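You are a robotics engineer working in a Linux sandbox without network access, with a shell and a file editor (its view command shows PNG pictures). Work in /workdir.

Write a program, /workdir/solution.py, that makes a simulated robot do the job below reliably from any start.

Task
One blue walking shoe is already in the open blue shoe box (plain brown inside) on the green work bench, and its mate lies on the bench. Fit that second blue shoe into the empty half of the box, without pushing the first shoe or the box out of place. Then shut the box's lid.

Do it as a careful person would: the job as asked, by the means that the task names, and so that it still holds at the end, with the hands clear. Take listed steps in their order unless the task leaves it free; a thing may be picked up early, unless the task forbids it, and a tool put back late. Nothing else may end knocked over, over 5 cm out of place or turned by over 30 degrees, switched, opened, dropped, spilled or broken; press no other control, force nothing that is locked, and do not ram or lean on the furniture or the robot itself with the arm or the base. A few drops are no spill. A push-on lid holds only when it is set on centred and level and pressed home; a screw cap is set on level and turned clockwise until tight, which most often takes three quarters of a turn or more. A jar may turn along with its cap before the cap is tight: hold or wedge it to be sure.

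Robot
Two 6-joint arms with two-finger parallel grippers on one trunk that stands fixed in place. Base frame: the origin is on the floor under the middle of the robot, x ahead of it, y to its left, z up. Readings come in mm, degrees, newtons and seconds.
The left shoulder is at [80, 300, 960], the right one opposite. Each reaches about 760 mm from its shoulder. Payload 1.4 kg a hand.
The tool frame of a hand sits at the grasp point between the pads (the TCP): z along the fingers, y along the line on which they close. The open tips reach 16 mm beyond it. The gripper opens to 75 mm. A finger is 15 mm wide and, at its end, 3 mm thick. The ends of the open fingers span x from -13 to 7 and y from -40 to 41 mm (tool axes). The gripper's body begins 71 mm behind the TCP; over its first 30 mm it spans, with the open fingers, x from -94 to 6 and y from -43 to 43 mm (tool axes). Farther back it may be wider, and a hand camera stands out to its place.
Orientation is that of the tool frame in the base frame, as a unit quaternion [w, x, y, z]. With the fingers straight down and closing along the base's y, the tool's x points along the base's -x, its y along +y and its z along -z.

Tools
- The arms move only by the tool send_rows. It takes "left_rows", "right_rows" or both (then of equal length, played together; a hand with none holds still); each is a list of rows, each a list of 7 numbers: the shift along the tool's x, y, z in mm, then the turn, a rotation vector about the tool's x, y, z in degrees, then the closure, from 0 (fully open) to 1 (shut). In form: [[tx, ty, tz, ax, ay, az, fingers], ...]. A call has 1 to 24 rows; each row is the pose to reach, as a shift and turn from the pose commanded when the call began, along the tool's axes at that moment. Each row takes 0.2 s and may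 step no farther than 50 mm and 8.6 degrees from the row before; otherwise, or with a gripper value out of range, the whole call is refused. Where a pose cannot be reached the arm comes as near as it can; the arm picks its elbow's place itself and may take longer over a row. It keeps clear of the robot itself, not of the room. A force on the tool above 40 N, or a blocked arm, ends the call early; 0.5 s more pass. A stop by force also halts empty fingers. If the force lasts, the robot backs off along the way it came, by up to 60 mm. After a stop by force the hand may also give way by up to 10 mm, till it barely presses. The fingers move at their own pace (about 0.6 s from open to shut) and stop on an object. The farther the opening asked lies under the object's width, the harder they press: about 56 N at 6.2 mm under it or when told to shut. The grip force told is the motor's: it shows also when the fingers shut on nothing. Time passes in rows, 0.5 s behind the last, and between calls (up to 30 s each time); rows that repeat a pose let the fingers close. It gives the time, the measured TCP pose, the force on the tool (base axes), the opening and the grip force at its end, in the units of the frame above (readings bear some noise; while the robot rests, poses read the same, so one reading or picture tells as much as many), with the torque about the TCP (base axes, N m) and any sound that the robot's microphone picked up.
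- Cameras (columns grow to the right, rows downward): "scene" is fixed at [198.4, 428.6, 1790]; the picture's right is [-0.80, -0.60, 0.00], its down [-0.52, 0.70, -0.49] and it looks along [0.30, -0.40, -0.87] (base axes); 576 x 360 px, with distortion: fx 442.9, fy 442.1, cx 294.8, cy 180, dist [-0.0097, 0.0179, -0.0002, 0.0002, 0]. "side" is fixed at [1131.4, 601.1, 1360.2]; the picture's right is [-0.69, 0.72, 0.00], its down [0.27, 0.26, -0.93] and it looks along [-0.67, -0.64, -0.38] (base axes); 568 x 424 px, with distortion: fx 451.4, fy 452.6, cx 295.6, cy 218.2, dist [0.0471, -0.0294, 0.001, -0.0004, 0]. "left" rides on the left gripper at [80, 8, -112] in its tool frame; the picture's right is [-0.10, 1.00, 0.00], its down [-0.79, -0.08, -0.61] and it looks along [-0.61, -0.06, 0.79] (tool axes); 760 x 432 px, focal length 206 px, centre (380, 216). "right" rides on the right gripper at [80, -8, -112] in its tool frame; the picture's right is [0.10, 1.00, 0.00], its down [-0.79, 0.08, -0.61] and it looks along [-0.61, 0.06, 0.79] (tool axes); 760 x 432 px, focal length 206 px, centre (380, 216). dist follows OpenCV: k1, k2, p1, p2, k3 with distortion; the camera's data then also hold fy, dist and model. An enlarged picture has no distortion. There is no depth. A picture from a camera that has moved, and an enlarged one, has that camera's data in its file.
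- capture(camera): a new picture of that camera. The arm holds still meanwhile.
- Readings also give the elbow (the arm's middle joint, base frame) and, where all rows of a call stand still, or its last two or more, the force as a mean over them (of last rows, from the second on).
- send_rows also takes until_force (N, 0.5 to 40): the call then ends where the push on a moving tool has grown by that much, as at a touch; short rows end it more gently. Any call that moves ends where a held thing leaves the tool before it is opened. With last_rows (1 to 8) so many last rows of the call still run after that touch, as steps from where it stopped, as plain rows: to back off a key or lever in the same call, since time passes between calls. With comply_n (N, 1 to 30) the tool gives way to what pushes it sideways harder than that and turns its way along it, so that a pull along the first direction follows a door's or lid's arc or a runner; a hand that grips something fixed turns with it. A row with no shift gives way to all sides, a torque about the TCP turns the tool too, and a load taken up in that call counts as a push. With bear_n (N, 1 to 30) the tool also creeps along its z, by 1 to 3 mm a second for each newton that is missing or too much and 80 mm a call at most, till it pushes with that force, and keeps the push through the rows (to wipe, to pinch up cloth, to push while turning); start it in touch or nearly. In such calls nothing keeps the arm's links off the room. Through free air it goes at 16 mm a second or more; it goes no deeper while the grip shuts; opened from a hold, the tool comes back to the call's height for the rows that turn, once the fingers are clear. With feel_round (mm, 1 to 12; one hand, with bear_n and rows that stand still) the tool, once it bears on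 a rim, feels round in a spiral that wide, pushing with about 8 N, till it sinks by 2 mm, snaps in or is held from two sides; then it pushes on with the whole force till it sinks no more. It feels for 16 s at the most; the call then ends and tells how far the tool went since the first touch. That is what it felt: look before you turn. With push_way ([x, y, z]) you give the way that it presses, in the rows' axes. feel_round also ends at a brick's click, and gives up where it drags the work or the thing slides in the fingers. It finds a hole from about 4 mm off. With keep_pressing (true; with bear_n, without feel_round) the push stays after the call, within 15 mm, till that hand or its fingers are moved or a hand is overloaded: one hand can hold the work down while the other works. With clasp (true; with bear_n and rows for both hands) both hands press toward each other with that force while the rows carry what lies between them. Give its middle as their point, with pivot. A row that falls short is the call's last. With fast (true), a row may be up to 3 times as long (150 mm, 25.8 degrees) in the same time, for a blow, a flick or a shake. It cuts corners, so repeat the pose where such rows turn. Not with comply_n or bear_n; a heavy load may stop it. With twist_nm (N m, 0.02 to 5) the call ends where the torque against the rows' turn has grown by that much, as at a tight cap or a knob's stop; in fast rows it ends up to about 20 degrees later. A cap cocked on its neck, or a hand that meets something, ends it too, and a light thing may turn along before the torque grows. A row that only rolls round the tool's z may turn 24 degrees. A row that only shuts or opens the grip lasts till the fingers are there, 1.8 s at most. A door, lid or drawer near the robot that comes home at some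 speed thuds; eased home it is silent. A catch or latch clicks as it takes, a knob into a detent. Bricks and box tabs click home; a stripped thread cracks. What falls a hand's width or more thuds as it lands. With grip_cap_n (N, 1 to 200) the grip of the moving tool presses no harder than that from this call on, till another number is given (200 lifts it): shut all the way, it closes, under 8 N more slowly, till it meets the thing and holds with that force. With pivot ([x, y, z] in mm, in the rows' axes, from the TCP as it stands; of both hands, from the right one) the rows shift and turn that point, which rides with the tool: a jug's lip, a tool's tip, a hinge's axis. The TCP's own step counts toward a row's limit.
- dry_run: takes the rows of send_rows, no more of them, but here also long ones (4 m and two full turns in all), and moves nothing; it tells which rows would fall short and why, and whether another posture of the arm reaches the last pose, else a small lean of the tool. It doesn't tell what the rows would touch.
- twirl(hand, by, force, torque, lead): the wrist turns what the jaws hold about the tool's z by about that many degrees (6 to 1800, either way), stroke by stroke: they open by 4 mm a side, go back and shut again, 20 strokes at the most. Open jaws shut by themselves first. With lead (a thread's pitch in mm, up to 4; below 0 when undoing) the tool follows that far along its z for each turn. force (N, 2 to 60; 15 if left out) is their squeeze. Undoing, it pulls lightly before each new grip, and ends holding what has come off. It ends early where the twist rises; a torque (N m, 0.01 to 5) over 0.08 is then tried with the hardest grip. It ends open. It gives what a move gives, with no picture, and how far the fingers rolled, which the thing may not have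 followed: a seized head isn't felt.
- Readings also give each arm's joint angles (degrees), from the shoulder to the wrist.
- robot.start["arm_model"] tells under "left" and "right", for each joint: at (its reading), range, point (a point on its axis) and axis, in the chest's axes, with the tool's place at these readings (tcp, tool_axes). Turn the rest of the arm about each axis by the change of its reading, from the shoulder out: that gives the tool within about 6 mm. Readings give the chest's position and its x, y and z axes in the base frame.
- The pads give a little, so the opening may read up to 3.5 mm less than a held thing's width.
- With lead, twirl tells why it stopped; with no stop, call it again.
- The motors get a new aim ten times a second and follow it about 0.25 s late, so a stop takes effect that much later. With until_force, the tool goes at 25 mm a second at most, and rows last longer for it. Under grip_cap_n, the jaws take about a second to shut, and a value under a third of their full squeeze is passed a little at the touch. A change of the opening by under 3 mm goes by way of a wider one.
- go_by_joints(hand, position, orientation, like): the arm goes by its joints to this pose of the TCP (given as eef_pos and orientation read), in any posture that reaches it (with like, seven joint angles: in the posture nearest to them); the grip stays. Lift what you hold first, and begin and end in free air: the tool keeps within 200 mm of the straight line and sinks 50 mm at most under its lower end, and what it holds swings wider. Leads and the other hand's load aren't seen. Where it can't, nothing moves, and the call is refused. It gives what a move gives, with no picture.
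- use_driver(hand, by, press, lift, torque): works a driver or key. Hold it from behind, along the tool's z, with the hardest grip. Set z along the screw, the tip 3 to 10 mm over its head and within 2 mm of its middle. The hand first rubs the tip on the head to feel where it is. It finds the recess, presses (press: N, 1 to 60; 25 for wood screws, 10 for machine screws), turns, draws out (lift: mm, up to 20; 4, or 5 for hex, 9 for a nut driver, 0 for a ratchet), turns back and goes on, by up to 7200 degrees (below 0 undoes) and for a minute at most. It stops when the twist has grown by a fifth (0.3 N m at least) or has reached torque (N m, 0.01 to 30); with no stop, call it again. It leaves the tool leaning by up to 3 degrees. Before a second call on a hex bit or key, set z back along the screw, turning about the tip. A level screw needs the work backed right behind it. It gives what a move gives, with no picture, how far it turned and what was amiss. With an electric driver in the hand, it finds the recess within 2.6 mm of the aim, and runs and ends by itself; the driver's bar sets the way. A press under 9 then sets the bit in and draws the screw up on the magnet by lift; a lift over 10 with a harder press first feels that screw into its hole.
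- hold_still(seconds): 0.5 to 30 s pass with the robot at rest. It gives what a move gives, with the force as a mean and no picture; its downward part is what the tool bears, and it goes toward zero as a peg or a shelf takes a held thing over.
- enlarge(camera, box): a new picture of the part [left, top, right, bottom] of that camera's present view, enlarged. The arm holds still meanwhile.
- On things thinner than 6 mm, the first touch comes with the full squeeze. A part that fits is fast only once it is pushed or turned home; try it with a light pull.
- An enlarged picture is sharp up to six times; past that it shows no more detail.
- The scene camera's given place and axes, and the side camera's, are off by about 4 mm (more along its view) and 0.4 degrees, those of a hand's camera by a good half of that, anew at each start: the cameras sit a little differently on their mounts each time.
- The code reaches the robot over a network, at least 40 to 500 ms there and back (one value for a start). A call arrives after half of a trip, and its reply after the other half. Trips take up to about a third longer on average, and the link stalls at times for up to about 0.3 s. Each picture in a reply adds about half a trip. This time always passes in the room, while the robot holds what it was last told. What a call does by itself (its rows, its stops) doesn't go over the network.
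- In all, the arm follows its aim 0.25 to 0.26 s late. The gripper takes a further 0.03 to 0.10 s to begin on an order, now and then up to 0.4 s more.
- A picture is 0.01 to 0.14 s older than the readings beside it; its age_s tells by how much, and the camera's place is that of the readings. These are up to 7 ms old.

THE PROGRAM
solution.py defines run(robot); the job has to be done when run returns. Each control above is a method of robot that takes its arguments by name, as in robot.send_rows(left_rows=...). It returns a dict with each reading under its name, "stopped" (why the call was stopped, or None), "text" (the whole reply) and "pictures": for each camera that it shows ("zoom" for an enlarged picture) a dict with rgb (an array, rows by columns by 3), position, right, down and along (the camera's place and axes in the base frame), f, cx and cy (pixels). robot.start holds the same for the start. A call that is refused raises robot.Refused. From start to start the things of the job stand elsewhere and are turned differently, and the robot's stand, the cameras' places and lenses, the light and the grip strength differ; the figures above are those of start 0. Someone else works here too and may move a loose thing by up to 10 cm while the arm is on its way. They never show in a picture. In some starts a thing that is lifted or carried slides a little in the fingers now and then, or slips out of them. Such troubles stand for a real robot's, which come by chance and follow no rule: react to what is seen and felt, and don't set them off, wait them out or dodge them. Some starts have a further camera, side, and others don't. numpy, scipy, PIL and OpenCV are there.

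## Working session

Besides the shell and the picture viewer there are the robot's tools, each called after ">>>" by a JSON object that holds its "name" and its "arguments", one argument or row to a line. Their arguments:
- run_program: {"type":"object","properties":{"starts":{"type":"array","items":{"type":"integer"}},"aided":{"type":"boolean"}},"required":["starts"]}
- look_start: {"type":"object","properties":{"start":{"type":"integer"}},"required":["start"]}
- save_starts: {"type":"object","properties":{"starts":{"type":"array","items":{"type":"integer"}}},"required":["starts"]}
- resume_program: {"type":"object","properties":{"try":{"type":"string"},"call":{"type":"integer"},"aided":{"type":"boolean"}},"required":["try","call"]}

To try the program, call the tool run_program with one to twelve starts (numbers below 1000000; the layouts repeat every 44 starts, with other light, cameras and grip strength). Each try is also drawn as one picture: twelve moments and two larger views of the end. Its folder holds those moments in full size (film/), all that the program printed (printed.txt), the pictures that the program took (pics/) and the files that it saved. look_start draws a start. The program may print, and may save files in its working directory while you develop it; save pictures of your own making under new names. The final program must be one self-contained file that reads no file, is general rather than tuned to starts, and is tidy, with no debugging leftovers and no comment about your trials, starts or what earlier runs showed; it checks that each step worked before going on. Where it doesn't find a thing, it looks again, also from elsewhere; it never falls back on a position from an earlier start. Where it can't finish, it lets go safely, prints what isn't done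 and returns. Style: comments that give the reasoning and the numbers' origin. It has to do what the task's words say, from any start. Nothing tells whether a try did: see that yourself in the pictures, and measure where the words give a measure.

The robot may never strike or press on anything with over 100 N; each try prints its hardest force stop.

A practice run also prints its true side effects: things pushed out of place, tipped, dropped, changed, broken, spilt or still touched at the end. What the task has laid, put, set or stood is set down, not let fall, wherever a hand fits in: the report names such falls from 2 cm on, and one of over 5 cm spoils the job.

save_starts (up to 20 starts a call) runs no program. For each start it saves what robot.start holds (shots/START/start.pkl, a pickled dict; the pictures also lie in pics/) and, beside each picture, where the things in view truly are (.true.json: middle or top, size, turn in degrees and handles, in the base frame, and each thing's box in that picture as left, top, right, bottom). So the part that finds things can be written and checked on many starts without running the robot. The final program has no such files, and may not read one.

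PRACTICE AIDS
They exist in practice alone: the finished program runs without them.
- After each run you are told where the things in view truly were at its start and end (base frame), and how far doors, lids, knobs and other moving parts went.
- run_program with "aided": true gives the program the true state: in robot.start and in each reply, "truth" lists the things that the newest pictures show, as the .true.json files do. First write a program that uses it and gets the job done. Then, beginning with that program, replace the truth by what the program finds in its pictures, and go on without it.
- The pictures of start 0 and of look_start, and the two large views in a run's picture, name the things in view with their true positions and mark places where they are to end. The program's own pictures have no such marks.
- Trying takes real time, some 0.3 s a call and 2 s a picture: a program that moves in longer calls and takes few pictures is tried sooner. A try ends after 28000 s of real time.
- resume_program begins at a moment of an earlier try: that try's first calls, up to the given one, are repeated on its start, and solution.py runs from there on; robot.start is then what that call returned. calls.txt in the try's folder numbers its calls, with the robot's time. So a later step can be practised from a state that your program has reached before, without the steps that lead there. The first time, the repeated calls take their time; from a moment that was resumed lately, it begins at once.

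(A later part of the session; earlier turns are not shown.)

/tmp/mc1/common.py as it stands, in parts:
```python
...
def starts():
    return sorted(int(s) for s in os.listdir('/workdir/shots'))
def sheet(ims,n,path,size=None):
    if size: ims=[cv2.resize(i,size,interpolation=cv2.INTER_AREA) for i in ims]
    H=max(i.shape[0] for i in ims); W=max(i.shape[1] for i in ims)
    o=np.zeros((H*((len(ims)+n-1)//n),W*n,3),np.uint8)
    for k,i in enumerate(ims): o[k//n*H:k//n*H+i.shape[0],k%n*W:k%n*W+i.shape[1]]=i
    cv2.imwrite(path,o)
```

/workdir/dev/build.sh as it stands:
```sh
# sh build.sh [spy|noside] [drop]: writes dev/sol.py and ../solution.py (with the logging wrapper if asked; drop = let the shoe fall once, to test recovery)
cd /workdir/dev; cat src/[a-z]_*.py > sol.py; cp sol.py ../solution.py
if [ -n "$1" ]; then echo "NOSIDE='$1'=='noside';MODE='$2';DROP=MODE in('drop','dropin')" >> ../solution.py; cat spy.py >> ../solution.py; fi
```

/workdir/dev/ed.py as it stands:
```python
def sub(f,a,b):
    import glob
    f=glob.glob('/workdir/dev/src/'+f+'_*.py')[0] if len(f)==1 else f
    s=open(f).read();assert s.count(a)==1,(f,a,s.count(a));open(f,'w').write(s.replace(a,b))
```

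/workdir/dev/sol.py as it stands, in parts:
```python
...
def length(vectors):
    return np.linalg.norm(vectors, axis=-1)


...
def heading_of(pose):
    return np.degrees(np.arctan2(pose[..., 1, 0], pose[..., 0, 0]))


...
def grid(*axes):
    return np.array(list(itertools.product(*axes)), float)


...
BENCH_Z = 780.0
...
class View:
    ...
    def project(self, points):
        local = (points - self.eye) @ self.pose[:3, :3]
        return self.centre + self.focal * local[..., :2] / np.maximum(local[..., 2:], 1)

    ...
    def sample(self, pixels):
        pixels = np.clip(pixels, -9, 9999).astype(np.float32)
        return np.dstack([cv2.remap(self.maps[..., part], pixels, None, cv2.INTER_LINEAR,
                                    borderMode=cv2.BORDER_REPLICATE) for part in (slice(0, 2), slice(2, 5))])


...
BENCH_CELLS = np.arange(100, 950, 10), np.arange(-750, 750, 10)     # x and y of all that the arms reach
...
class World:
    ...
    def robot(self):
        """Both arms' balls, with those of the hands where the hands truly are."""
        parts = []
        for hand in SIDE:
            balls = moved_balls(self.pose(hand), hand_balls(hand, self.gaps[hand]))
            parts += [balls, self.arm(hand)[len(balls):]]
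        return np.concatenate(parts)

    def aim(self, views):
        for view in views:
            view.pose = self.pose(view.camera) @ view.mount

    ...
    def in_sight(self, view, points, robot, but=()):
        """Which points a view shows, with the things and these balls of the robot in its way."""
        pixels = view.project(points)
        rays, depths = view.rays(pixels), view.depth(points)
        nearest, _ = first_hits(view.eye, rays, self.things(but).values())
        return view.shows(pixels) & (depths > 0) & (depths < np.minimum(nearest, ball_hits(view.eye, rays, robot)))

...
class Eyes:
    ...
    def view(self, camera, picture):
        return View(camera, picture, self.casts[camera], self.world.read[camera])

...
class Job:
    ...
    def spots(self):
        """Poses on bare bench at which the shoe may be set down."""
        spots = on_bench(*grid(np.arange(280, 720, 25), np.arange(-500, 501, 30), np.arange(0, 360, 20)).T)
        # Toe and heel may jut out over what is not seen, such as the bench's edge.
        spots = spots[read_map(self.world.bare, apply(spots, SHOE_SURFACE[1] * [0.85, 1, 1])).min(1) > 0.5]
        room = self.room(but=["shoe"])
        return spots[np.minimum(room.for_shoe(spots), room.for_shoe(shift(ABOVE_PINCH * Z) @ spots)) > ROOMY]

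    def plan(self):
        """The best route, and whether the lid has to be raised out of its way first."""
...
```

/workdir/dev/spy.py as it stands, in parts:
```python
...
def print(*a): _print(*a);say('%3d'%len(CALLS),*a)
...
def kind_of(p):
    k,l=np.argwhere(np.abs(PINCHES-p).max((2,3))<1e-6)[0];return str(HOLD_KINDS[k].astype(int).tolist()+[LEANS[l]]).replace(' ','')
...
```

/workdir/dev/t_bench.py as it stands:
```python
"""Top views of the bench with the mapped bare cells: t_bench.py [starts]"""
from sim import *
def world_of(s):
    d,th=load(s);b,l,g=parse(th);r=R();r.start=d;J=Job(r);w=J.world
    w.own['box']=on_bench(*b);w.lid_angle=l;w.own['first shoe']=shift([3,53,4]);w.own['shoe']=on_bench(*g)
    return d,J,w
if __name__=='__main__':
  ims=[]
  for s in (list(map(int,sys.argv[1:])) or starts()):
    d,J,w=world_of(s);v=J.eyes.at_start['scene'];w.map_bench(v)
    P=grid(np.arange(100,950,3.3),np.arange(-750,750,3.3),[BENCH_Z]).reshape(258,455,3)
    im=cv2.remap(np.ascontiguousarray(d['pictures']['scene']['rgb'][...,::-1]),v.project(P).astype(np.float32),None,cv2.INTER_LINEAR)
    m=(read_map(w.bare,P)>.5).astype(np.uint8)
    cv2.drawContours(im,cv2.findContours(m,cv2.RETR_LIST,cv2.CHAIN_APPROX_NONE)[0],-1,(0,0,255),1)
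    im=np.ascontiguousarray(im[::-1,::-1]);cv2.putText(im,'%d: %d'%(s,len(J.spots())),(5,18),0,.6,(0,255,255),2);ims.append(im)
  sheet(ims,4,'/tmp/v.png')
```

View /tmp/v1.png

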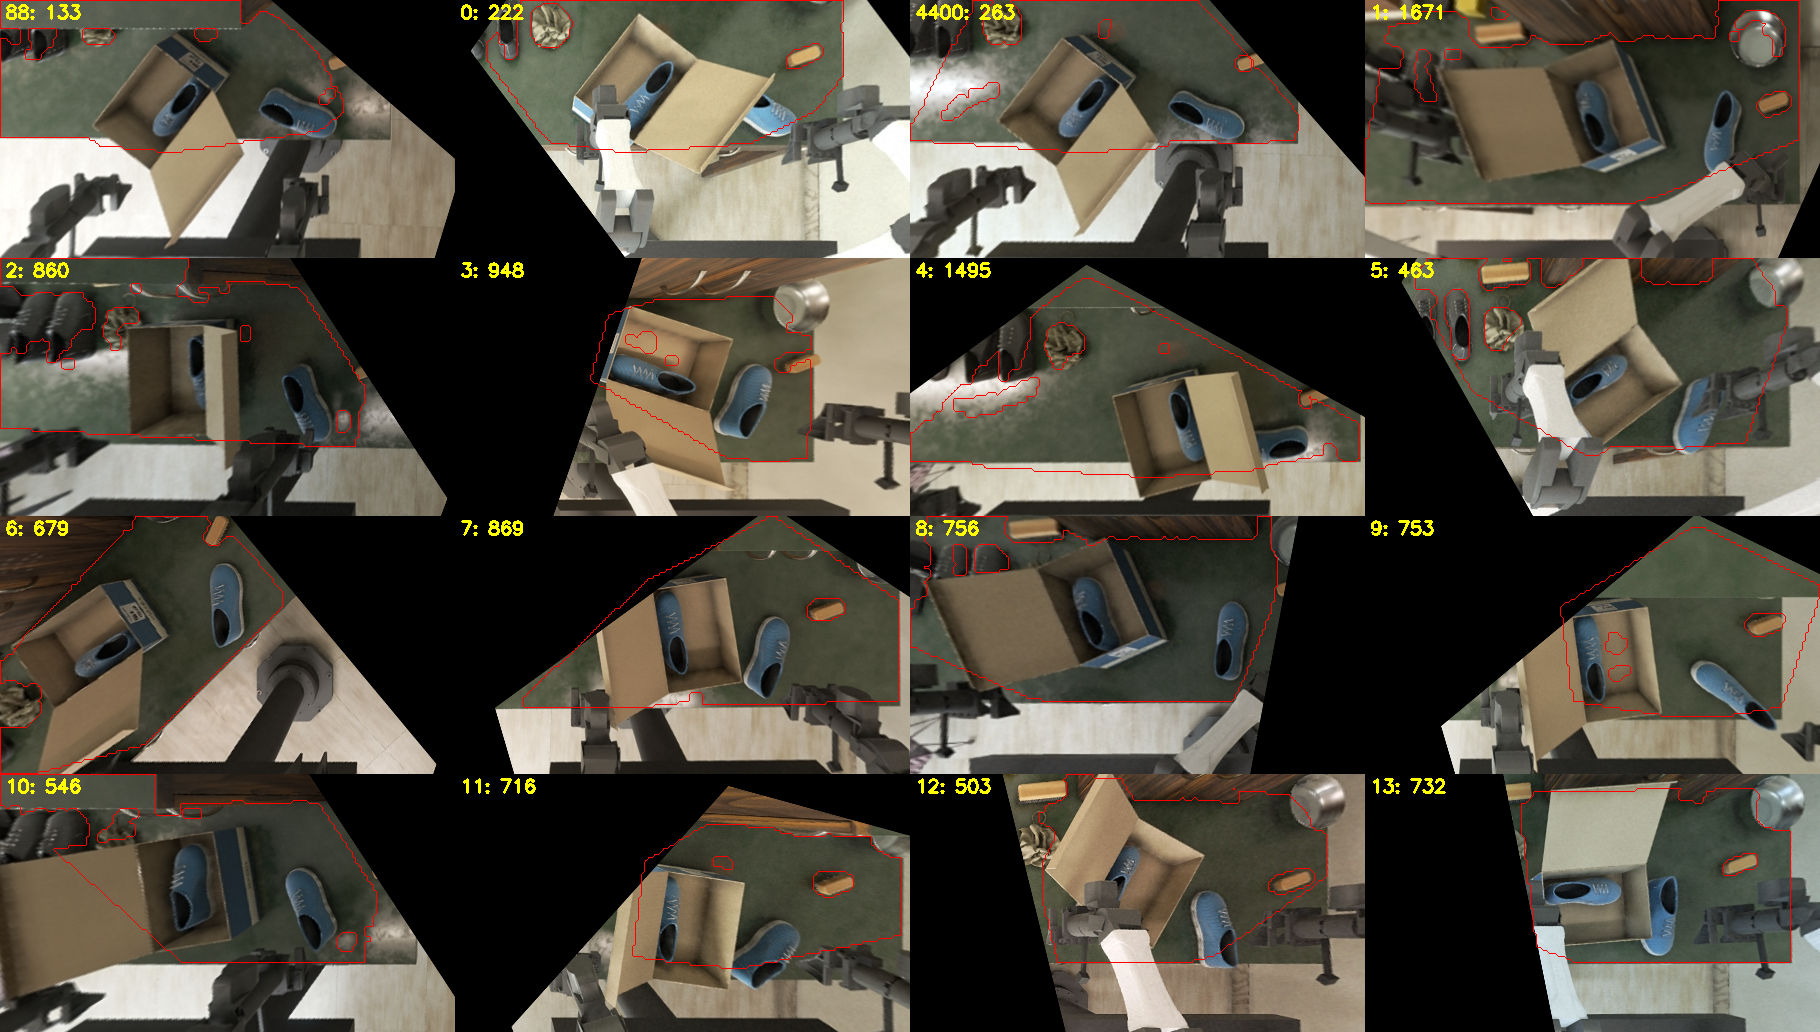

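View /tmp/v2.png

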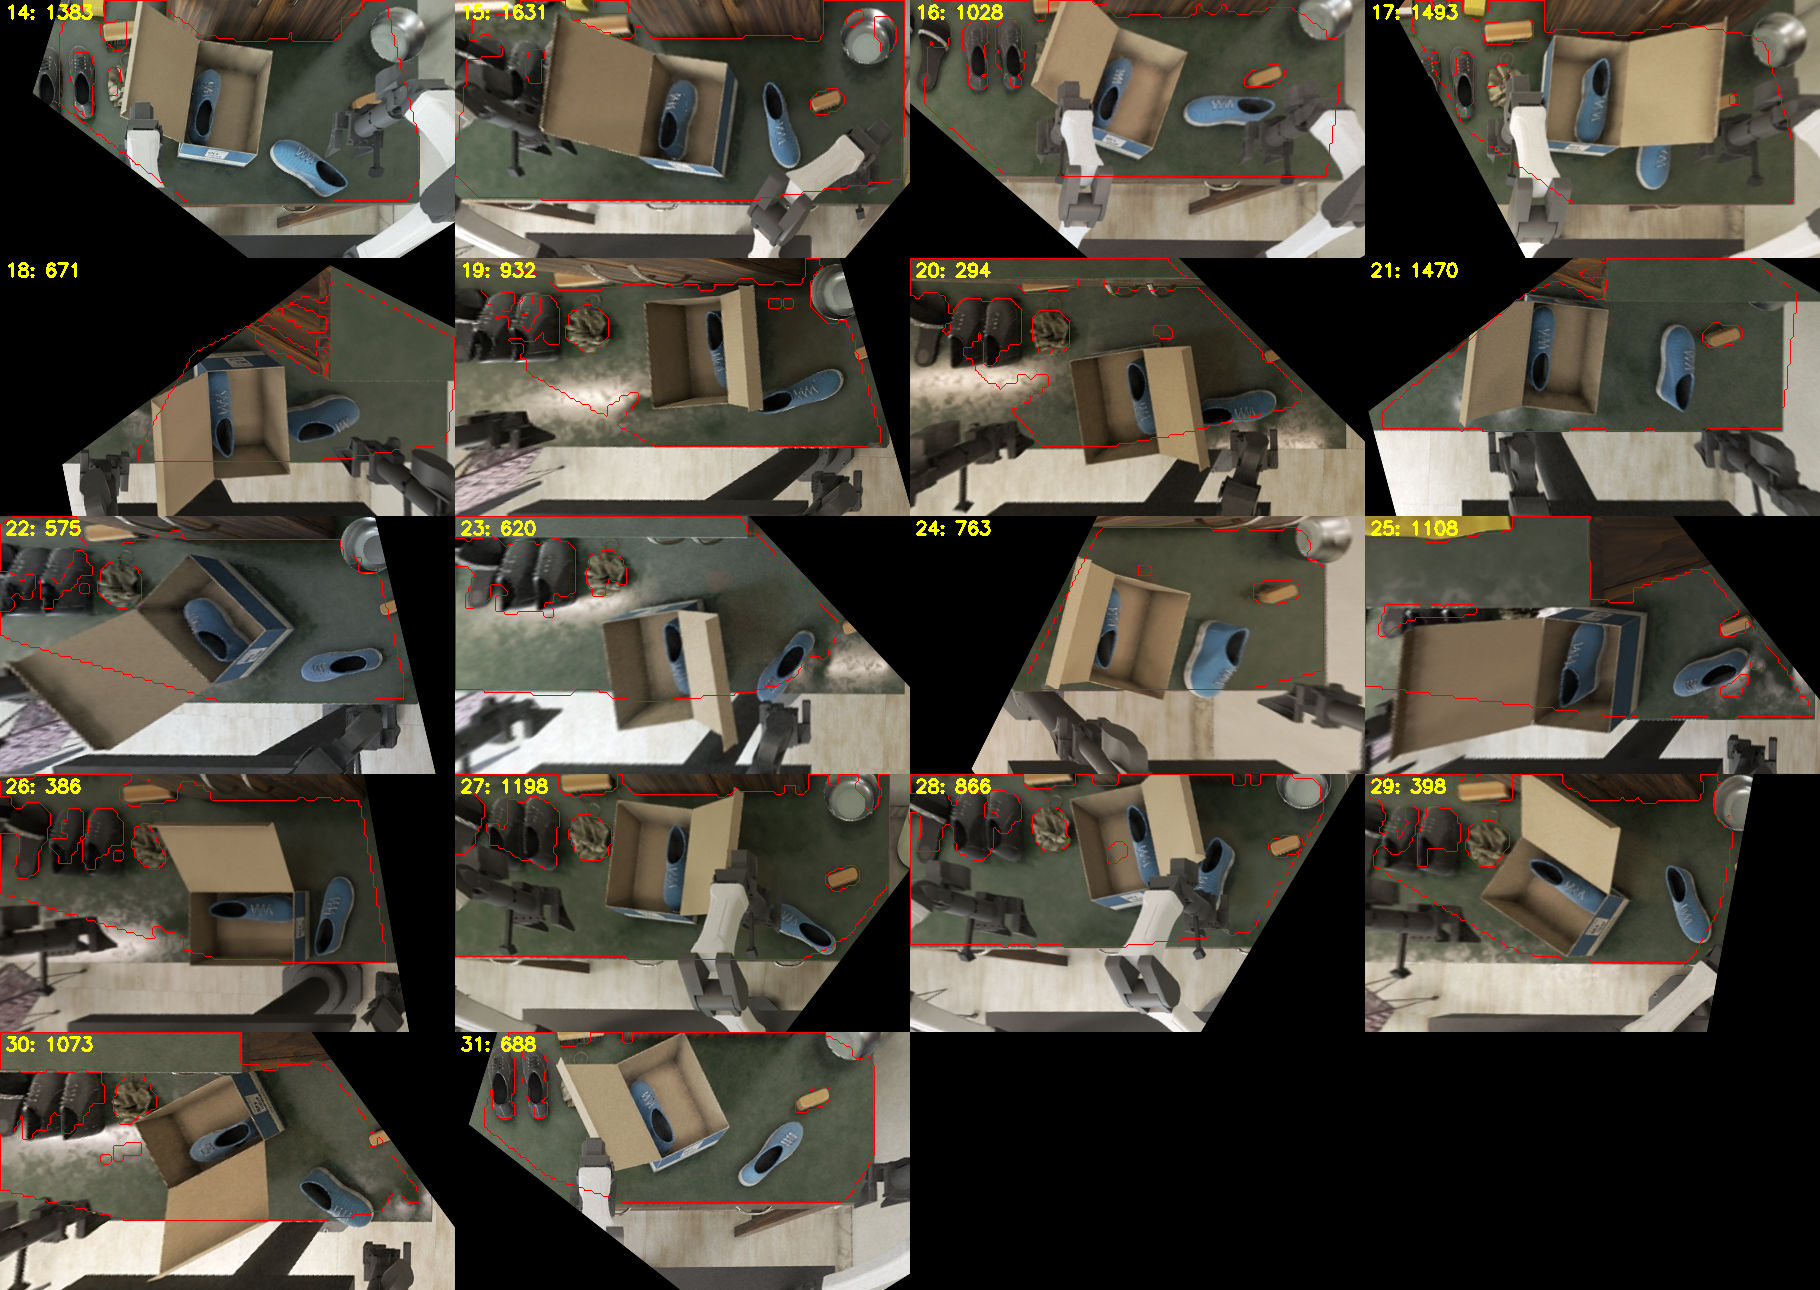

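View /tmp/v3.png

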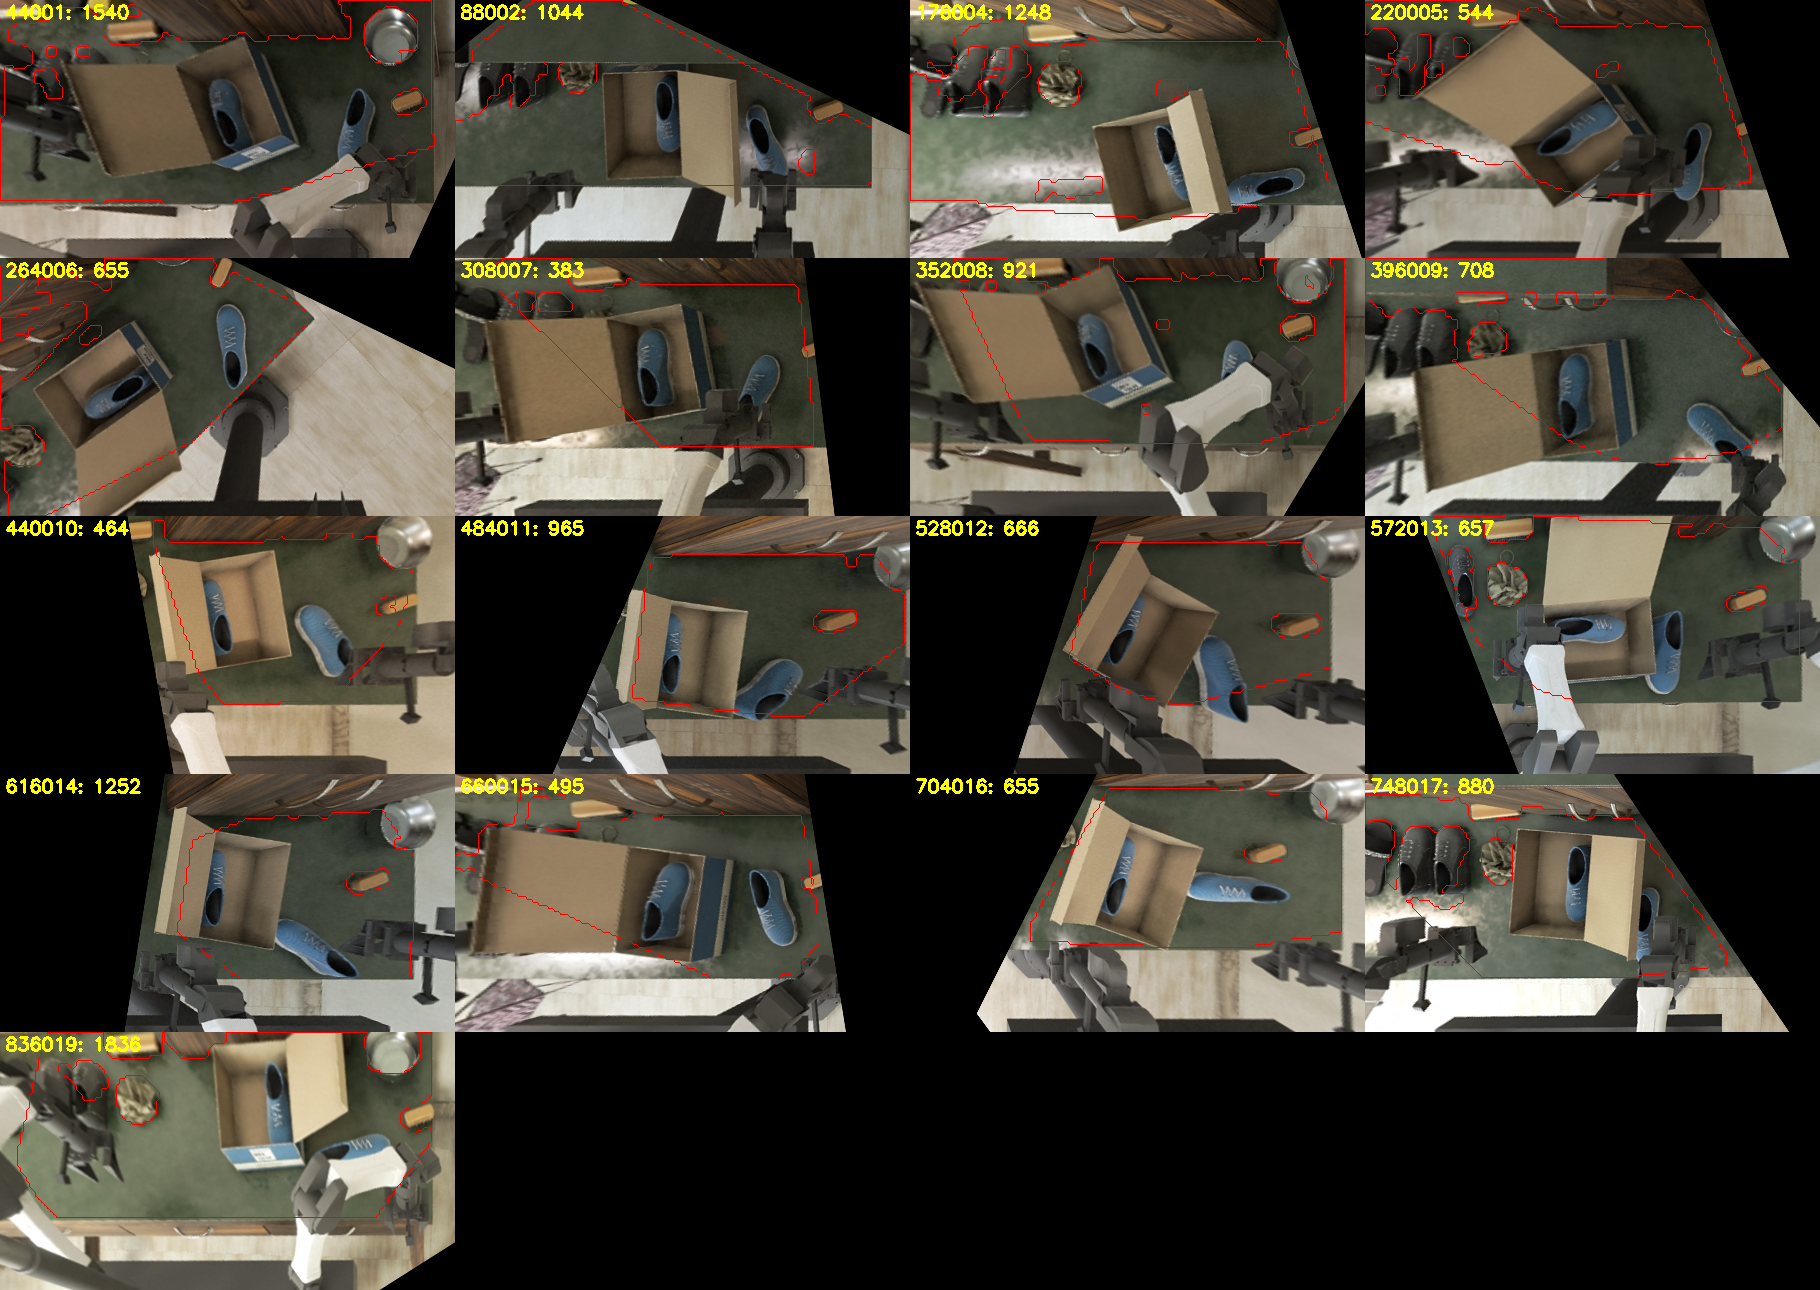

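```bash
cd /workdir/dev; export OMP_NUM_THREADS=1 OPENBLAS_NUM_THREADS=1; cat > x8.py <<'E'
from t_bench import *
ims=[]
for s in map(int,sys.argv[1:]):
    d,J,w=world_of(s);view=J.eyes.at_start['scene'];w.aim([view]);self=w
    points, shape = grid(*BENCH_CELLS, [BENCH_Z]), (len(BENCH_CELLS[0]), len(BENCH_CELLS[1]))
    hidden = ndimage.binary_dilation(~self.in_sight(view, points, self.robot()).reshape(shape), iterations=2)
    hues = view.sample(view.project(points).reshape(*shape, 2))[..., 2:]
    blue_red, green_red = hues[..., 0], hues[..., 1] / 1.5
    green = ndimage.median_filter(green_red - np.maximum(blue_red, 0) / 2, 3) > 0.03
    known = ndimage.binary_opening(green & ~hidden, np.ones((4, 4)))
    smooth = length(ndimage.morphological_gradient(hues, size=(2, 2, 1))) < 0.1
    sheen = ndimage.binary_propagation(ndimage.binary_erosion(known, iterations=2), mask=smooth & ~hidden)
    ims+=[cv2.resize(np.dstack([m*255,m*255,m*200+hidden*55]).astype(np.uint8)[::-1,::-1],None,fx=3,fy=3,interpolation=0) for m in(green,smooth,sheen)]
sheet(ims,3,'/tmp/v.png')
E
python x8.py 4 9 18
```

```text
(no output)
```

View /tmp/v.png

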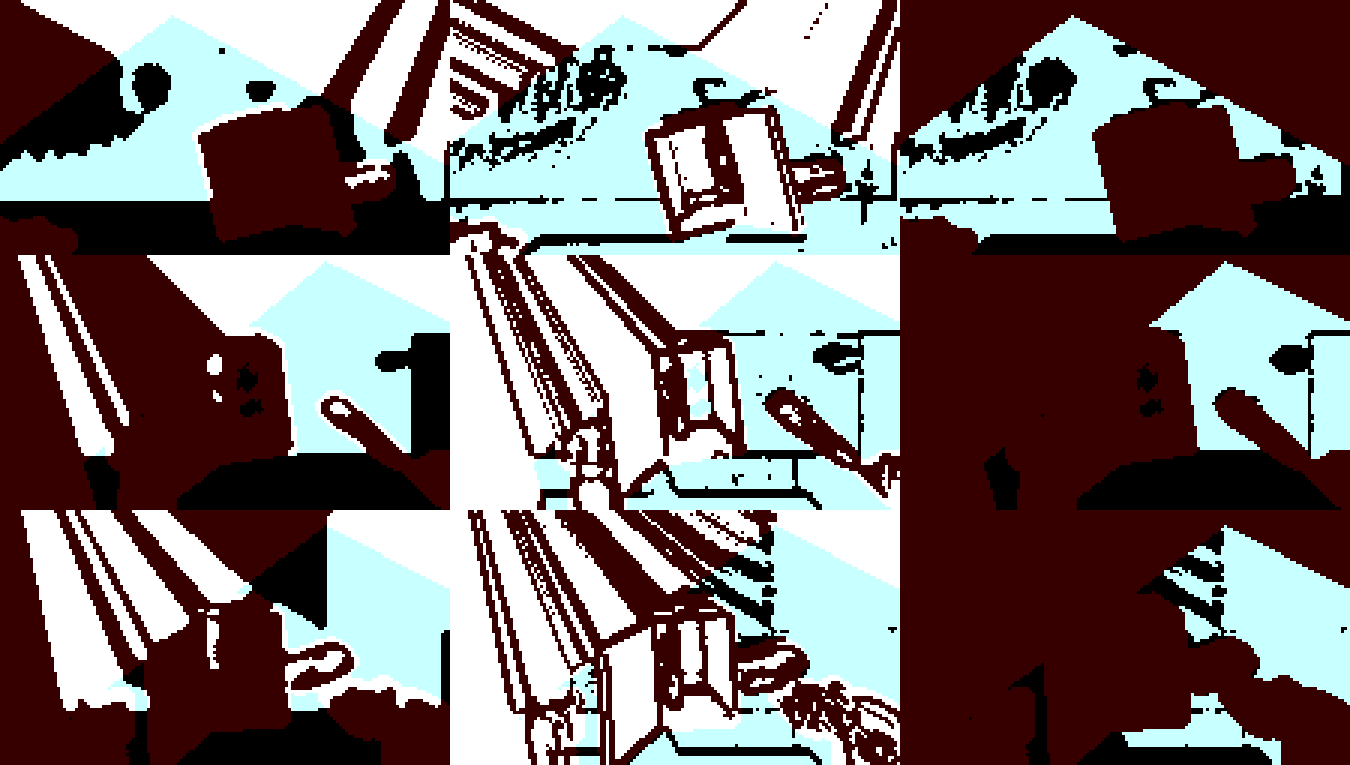

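```bash
cd /workdir/dev; export OMP_NUM_THREADS=1 OPENBLAS_NUM_THREADS=1; python - <<'E'
from ed import sub
sub('d','''length(ndimage.morphological_gradient(hues, size=(2, 2, 1))) < 0.1''','''length(ndimage.maximum_filter(hues, (2, 2, 1)) - ndimage.minimum_filter(hues, (2, 2, 1))) < 0.13''')
E
sed -i 's/length(ndimage.morphological_gradient(hues, size=(2, 2, 1))) < 0.1/length(ndimage.maximum_filter(hues, (2, 2, 1)) - ndimage.minimum_filter(hues, (2, 2, 1))) < 0.13/' x8.py
sh build.sh; python t_bench.py 88 4400 2 4 9 18 19 20 22 23 25 26 30 176004 88002 396009
```

```text
(no output)
```

View /tmp/v.png

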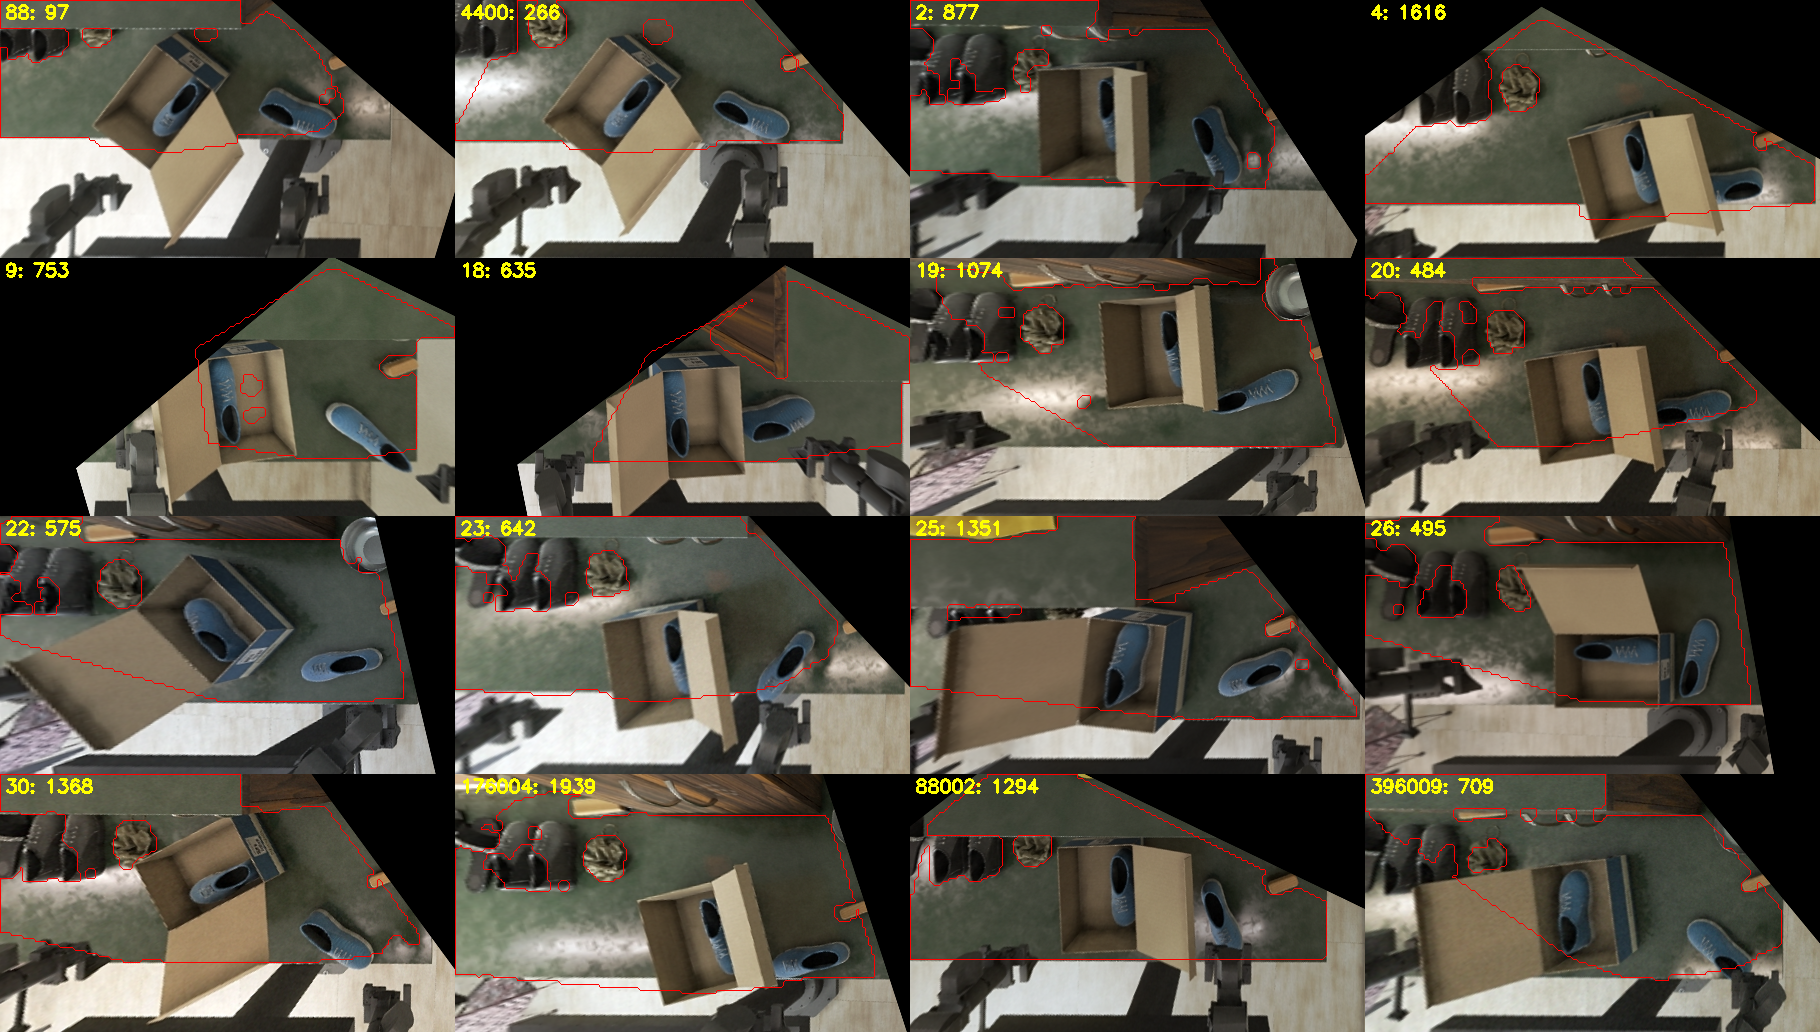

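>>> {"name": "save_starts", "arguments": {
  "starts": [220,264,308,352,396,440,484,528,572,616,660,704,32,33,34,35,36,37,38,39]
}}

```text
shots/220: start.pkl, pics/000_scene.true.json, pics/000_right.true.json, pics/000_left.true.json, pics/000_side.true.json
shots/264: start.pkl, pics/000_scene.true.json, pics/000_right.true.json, pics/000_left.true.json, pics/000_side.true.json
shots/308: start.pkl, pics/000_scene.true.json, pics/000_right.true.json, pics/000_left.true.json, pics/000_side.true.json
shots/352: start.pkl, pics/000_scene.true.json, pics/000_right.true.json, pics/000_left.true.json, pics/000_side.true.json
shots/396: start.pkl, pics/000_scene.true.json, pics/000_right.true.json, pics/000_left.true.json, pics/000_side.true.json
shots/440: start.pkl, pics/000_scene.true.json, pics/000_right.true.json, pics/000_left.true.json, pics/000_side.true.json
shots/484: start.pkl, pics/000_scene.true.json, pics/000_right.true.json, pics/000_left.true.json, pics/000_side.true.json
shots/528: start.pkl, pics/000_scene.true.json, pics/000_right.true.json, pics/000_left.true.json, pics/000_side.true.json
shots/572: start.pkl, pics/000_scene.true.json, pics/000_right.true.json, pics/000_left.true.json, pics/000_side.true.json
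shots/616: start.pkl, pics/000_scene.true.json, pics/000_right.true.json, pics/000_left.true.json, pics/000_side.true.json
shots/660: start.pkl, pics/000_scene.true.json, pics/000_right.true.json, pics/000_left.true.json, pics/000_side.true.json
shots/704: start.pkl, pics/000_scene.true.json, pics/000_right.true.json, pics/000_left.true.json, pics/000_side.true.json
shots/32: start.pkl, pics/000_scene.true.json, pics/000_right.true.json, pics/000_left.true.json, pics/000_side.true.json
shots/33: start.pkl, pics/000_scene.true.json, pics/000_right.true.json, pics/000_left.true.json, pics/000_side.true.json
shots/34: start.pkl, pics/000_scene.true.json, pics/000_right.true.json, pics/000_left.true.json, pics/000_side.true.json
shots/35: start.pkl, pics/000_scene.true.json, pics/000_right.true.json, pics/000_left.true.json, pics/000_side.true.json
shots/36: start.pkl, pics/000_scene.true.json, pics/000_right.true.json, pics/000_left.true.json, pics/000_side.true.json
shots/37: start.pkl, pics/000_scene.true.json, pics/000_right.true.json, pics/000_left.true.json, pics/000_side.true.json
shots/38: start.pkl, pics/000_scene.true.json, pics/000_right.true.json, pics/000_left.true.json, pics/000_side.true.json
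shots/39: start.pkl, pics/000_scene.true.json, pics/000_right.true.json, pics/000_left.true.json, pics/000_side.true.json
```

>>> {"name": "save_starts", "arguments": {
  "starts": [40,41,42,43]
}}

```text
shots/40: start.pkl, pics/000_scene.true.json, pics/000_right.true.json, pics/000_left.true.json, pics/000_side.true.json
shots/41: start.pkl, pics/000_scene.true.json, pics/000_right.true.json, pics/000_left.true.json, pics/000_side.true.json
shots/42: start.pkl, pics/000_scene.true.json, pics/000_right.true.json, pics/000_left.true.json, pics/000_side.true.json
shots/43: start.pkl, pics/000_scene.true.json, pics/000_right.true.json, pics/000_left.true.json, pics/000_side.true.json
```

```bash
cd /workdir/dev; export OMP_NUM_THREADS=1 OPENBLAS_NUM_THREADS=1; python - <<'E'
from ed import sub
sub('d','''(2, 2, 1))) < 0.13''','''(2, 2, 1))) < 0.1''')
E
sh build.sh; cat > t_plan.py <<'E'
"""First route with the true poses and the bench mapped from the start picture."""
from t_bench import *
for s in map(int,sys.argv[1:]):
    d,J,w=world_of(s);v=J.eyes.at_start['scene'];J.eyes.whole=lambda c:[v];t=time.time()
    try:
        r,l=J.plan();o='%.1f %s %s lid %d %s'%(r.cost,r.hand,kind_of(r.pinch),l,'' if r.stop is None else np.r_[r.stop[:2,3],heading_of(r.stop)])
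    except Trouble as e: o='NONE'
    print(s,s%44,len(J.spots()),o,flush=True)
E
(python t_plan.py 88 0 4400 220 264 308 352 396 32 33 34 35 36 37 > /tmp/a.txt &  python t_plan.py 440 484 528 572 616 660 704 38 39 40 41 42 43 > /tmp/b.txt; wait); cat /tmp/a.txt /tmp/b.txt
```

```text
88 0 97 4.3 right [1,180,43,-62,7.0] lid 1 [ 555. -140.  -80.]
0 0 222 2.6 right [1,180,43,-50,7.0] lid 1 [ 530. -140.  -80.]
4400 0 263 2.6 right [1,180,43,-50,7.0] lid 1 [ 530. -140.  -80.]
220 0 319 2.5 right [1,180,43,-50,7.0] lid 1 [ 505. -110.  -80.]
264 0 82 NONE
308 0 151 4.3 right [1,180,43,-62,7.0] lid 1 [ 555. -140.  -80.]
352 0 340 2.4 right [1,180,43,-50,7.0] lid 1 [ 505. -140.  -80.]
396 0 157 4.3 right [1,180,43,-62,7.0] lid 1 [ 555. -140.  -80.]
32 32 236 2.3 right [1,180,25,-38,7.0] lid 0 [ 455. -320.  -80.]
33 33 1582 0.8 right [-1,0,45,-66,7.0] lid 0 
34 34 1562 0.2 right [1,0,15,-72,7.0] lid 0 
35 35 1496 0.6 right [1,0,35,-72,7.0] lid 0 
36 36 740 2.4 right [1,180,0,-38,7.0] lid 1 [ 480. -260.   80.]
37 37 1220 0.7 right [-1,180,43,-62,7.0] lid 0 
440 0 348 2.4 right [1,180,43,-50,7.0] lid 1 [ 505. -140.  -80.]
484 0 338 2.4 right [1,180,43,-50,7.0] lid 1 [ 505. -140.  -80.]
528 0 341 2.4 right [1,180,43,-50,7.0] lid 1 [ 505. -140.  -80.]
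572 0 107 2.6 right [1,180,43,-50,7.0] lid 1 [ 530. -140.  -80.]
616 0 265 3.9 right [1,180,15,-58,22] lid 1 [ 555. -200.  -60.]
660 0 149 4.3 right [1,180,43,-62,7.0] lid 1 [ 555. -140.  -80.]
704 0 238 2.4 right [1,180,43,-50,7.0] lid 1 [ 505. -140.  -80.]
38 38 432 2.4 right [-1,180,15,-58,7.0] lid 1 [ 455. -230.   80.]
39 39 209 2.3 right [1,180,15,-38,7.0] lid 1 [ 405. -230.  -60.]
40 40 767 0.5 right [1,0,25,-72,7.0] lid 0 
41 41 597 3.1 right [1,180,15,-38,7.0] lid 0 [ 430. -380.   60.]
42 42 158 0.8 right [-1,180,43,-50,7.0] lid 0 
43 43 684 1.0 right [1,180,43,-50,7.0] lid 0 
```

```bash
cd /workdir/dev; export OMP_NUM_THREADS=1 OPENBLAS_NUM_THREADS=1; python t_bench.py 88 264 308 396 572 616 660 220 32 39 42 38
```

```text
(no output)
```

View /tmp/v.png

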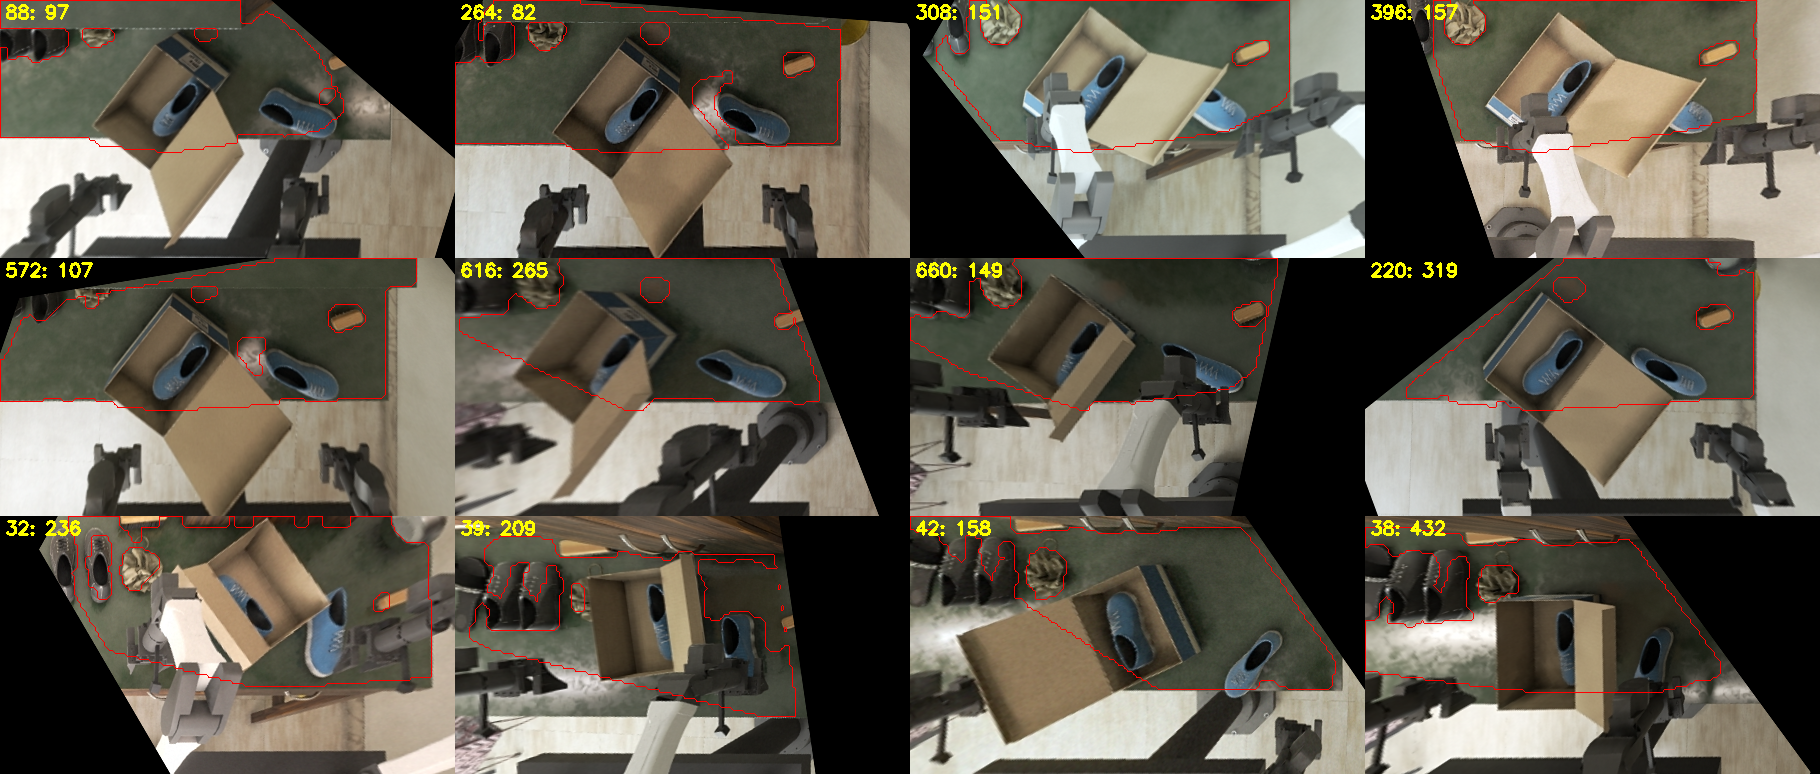

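```bash
cd /workdir/dev; export OMP_NUM_THREADS=1 OPENBLAS_NUM_THREADS=1; cat > x9.py <<'E'
from t_bench import *
np.set_printoptions(precision=3)
rows=[]
for s in starts():
    d,J,w=world_of(s);r=[]
    for c in('scene','left','right'):
        v=J.eyes.at_start[c];M=v.maps;br,gr,li=M[...,2],M[...,3]/1.5,M[...,4]*2
        g=ndimage.median_filter((gr-np.maximum(br,0)/2)[::4,::4],3);li=li[::4,::4]
        k=ndimage.binary_opening(g>.03,np.ones((4,4)))
        bright=li>np.log(150)
        r+=[np.percentile(g[bright],90) if bright.any() else 0,(k&bright).sum(),k.sum()]
    rows.append([s]+r)
rows=np.array(rows)
for r in rows:
    if r[[2,5,8]].max()>0: print('%d  '%r[0]+' | '.join('%.3f %d %d'%tuple(r[i:i+3]) for i in(1,4,7)))
print(np.percentile(rows[:,[1,4,7]],[0,10,50,90,100],axis=0))
E
python x9.py
```

```text
0  0.000 57 2922 | 0.005 0 2834 | 0.002 0 1180
2  -0.004 6 2578 | -0.025 42 8420 | 0.003 195 6720
3  -0.000 2 732 | -0.019 0 2070 | -0.000 0 5686
4  -0.002 1 2297 | -0.015 0 4876 | 0.001 0 1549
5  -0.002 14 2467 | 0.002 9 6772 | 0.002 61 5814
6  -0.003 0 1962 | -0.000 4 3307 | 0.000 0 233
7  0.000 1 2865 | 0.003 1 6698 | -0.013 0 6763
8  -0.003 0 2842 | -0.002 183 5456 | 0.001 1 3186
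9  -0.001 0 2485 | 0.009 16 9116 | 0.002 1 3543
10  -0.006 0 1885 | 0.030 869 5165 | -0.000 18 6665
11  0.000 0 1385 | 0.028 396 9495 | 0.001 8 8218
12  -0.006 6 2496 | -0.019 0 6295 | -0.002 0 5926
13  0.002 0 2274 | -0.025 13 7397 | -0.000 24 6757
14  0.002 68 3457 | 0.036 936 6938 | -0.012 26 8456
15  -0.001 27 2111 | 0.082 2072 10533 | 0.003 14 3397
16  -0.004 5 2764 | -0.010 0 4028 | 0.000 11 4420
17  -0.000 6 2595 | -0.066 0 2850 | -0.045 0 1959
18  0.001 0 1807 | -0.011 0 3658 | -0.037 1 5435
19  -0.013 12 1634 | -0.033 1 8085 | 0.002 0 1272
21  0.002 0 3638 | -0.009 58 6738 | 0.003 0 5203
22  0.004 107 2239 | -0.013 0 6111 | 0.001 0 1832
23  -0.006 23 2757 | 0.028 823 5134 | 0.003 27 3294
24  -0.000 0 1589 | 0.035 1318 3182 | -0.000 109 4248
25  -0.002 5 2553 | 0.020 158 7249 | 0.001 0 3162
27  -0.008 2 2927 | -0.003 0 6668 | -0.002 31 6413
28  -0.002 32 3089 | -0.004 493 6700 | 0.002 2 5534
29  -0.003 1 2422 | -0.043 0 4064 | 0.001 0 2354
30  -0.005 0 2666 | 0.029 795 7371 | 0.001 0 1635
31  -0.005 5 3446 | 0.038 1149 4094 | 0.001 2 1989
32  -0.000 208 2010 | 0.017 424 5754 | 0.001 2 4711
33  0.003 2 1804 | -0.064 0 2448 | 0.002 0 4283
34  -0.004 27 3206 | -0.033 0 8389 | 0.003 0 1578
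35  -0.003 2 3280 | -0.015 22 7036 | -0.021 1 8672
37  0.001 51 3424 | 0.041 962 6467 | -0.024 246 7740
38  -0.003 47 1972 | 0.003 206 7029 | -0.009 0 6613
40  -0.003 2 2914 | -0.001 370 3780 | 0.001 0 1716
43  -0.001 6 1162 | 0.012 146 6183 | 0.004 235 4758
88  -0.004 9 2503 | 0.032 931 2406 | 0.001 0 1098
220  0.001 0 2642 | 0.001 9 2776 | 0.001 0 1143
264  -0.005 0 2983 | -0.005 148 2318 | -0.001 0 735
308  0.000 0 2669 | 0.025 751 2436 | 0.001 0 1222
352  -0.001 0 2555 | 0.031 1153 2689 | 0.003 0 1121
396  0.001 2 2431 | -0.004 189 2214 | 0.000 0 954
440  0.005 0 2541 | 0.021 705 2873 | 0.006 0 1112
484  0.000 2 2829 | -0.005 96 2702 | 0.002 0 1023
528  -0.000 2 2572 | 0.021 189 1544 | 0.000 0 1030
572  -0.003 0 3002 | -0.001 150 2565 | -0.000 0 947
660  -0.007 0 2508 | -0.001 88 2673 | 0.002 0 982
704  -0.006 1 2832 | 0.035 951 2509 | 0.000 0 1037
4400  -0.005 1 2796 | 0.001 125 2505 | 0.000 0 858
44001  -0.004 11 1796 | -0.027 0 4553 | 0.003 0 2896
176004  -0.007 33 1759 | -0.004 87 5268 | 0.002 296 1659
220005  -0.006 1 2669 | -0.015 230 6718 | -0.001 86 5386
264006  -0.006 1 2512 | -0.002 52 3319 | 0.001 0 264
308007  -0.008 8 2091 | -0.009 0 5714 | -0.008 1 7051
352008  -0.002 0 1229 | -0.004 14 4833 | 0.001 0 3198
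396009  -0.009 6 2786 | -0.066 0 1655 | 0.001 0 3700
440010  -0.001 1 2142 | 0.015 68 3702 | -0.003 0 6102
484011  -0.002 0 1574 | 0.029 569 7591 | -0.025 0 5845
572013  -0.001 6 3041 | 0.017 502 6418 | -0.020 0 6650
616014  -0.000 0 1833 | -0.010 189 6665 | -0.024 1 7298
660015  -0.007 0 1343 | -0.002 2 3112 | -0.018 0 2470
704016  0.000 2 2057 | 0.015 203 5209 | -0.000 5 4814
748017  -0.005 6 2277 | 0.011 226 9925 | -0.052 0 1384
836019  -0.004 5 1697 | 0.001 15 7683 | 0.001 0 1220
[[-0.013 -0.066 -0.052]
 [-0.007 -0.033 -0.02 ]
 [-0.003 -0.002  0.001]
 [ 0.001  0.031  0.003]
 [ 0.005  0.082  0.006]]
```

```bash
cd /workdir/dev; export OMP_NUM_THREADS=1 OPENBLAS_NUM_THREADS=1; cat > x9.py <<'E'
from t_bench import *
ims=[]
for s,c in((15,'left'),(24,'left'),(88,'left'),(37,'left'),(37,'right'),(176004,'right')):
    d,J,w=world_of(s)
    v=J.eyes.at_start[c];M=v.maps;br,gr,li=M[...,2],M[...,3]/1.5,M[...,4]*2
    g=ndimage.median_filter((gr-np.maximum(br,0)/2)[::4,::4],3)
    k=cv2.resize(ndimage.binary_opening(g>.03,np.ones((4,4))).astype(np.uint8),None,fx=4,fy=4,interpolation=0)
    im=np.ascontiguousarray(d['pictures'][c]['rgb'][...,::-1]);cv2.drawContours(im,cv2.findContours(k,cv2.RETR_LIST,cv2.CHAIN_APPROX_NONE)[0],-1,(0,0,255),1);ims.append(im)
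sheet(ims,3,'/tmp/v.png',(570,324))
E
python x9.py
```

```text
(no output)
```

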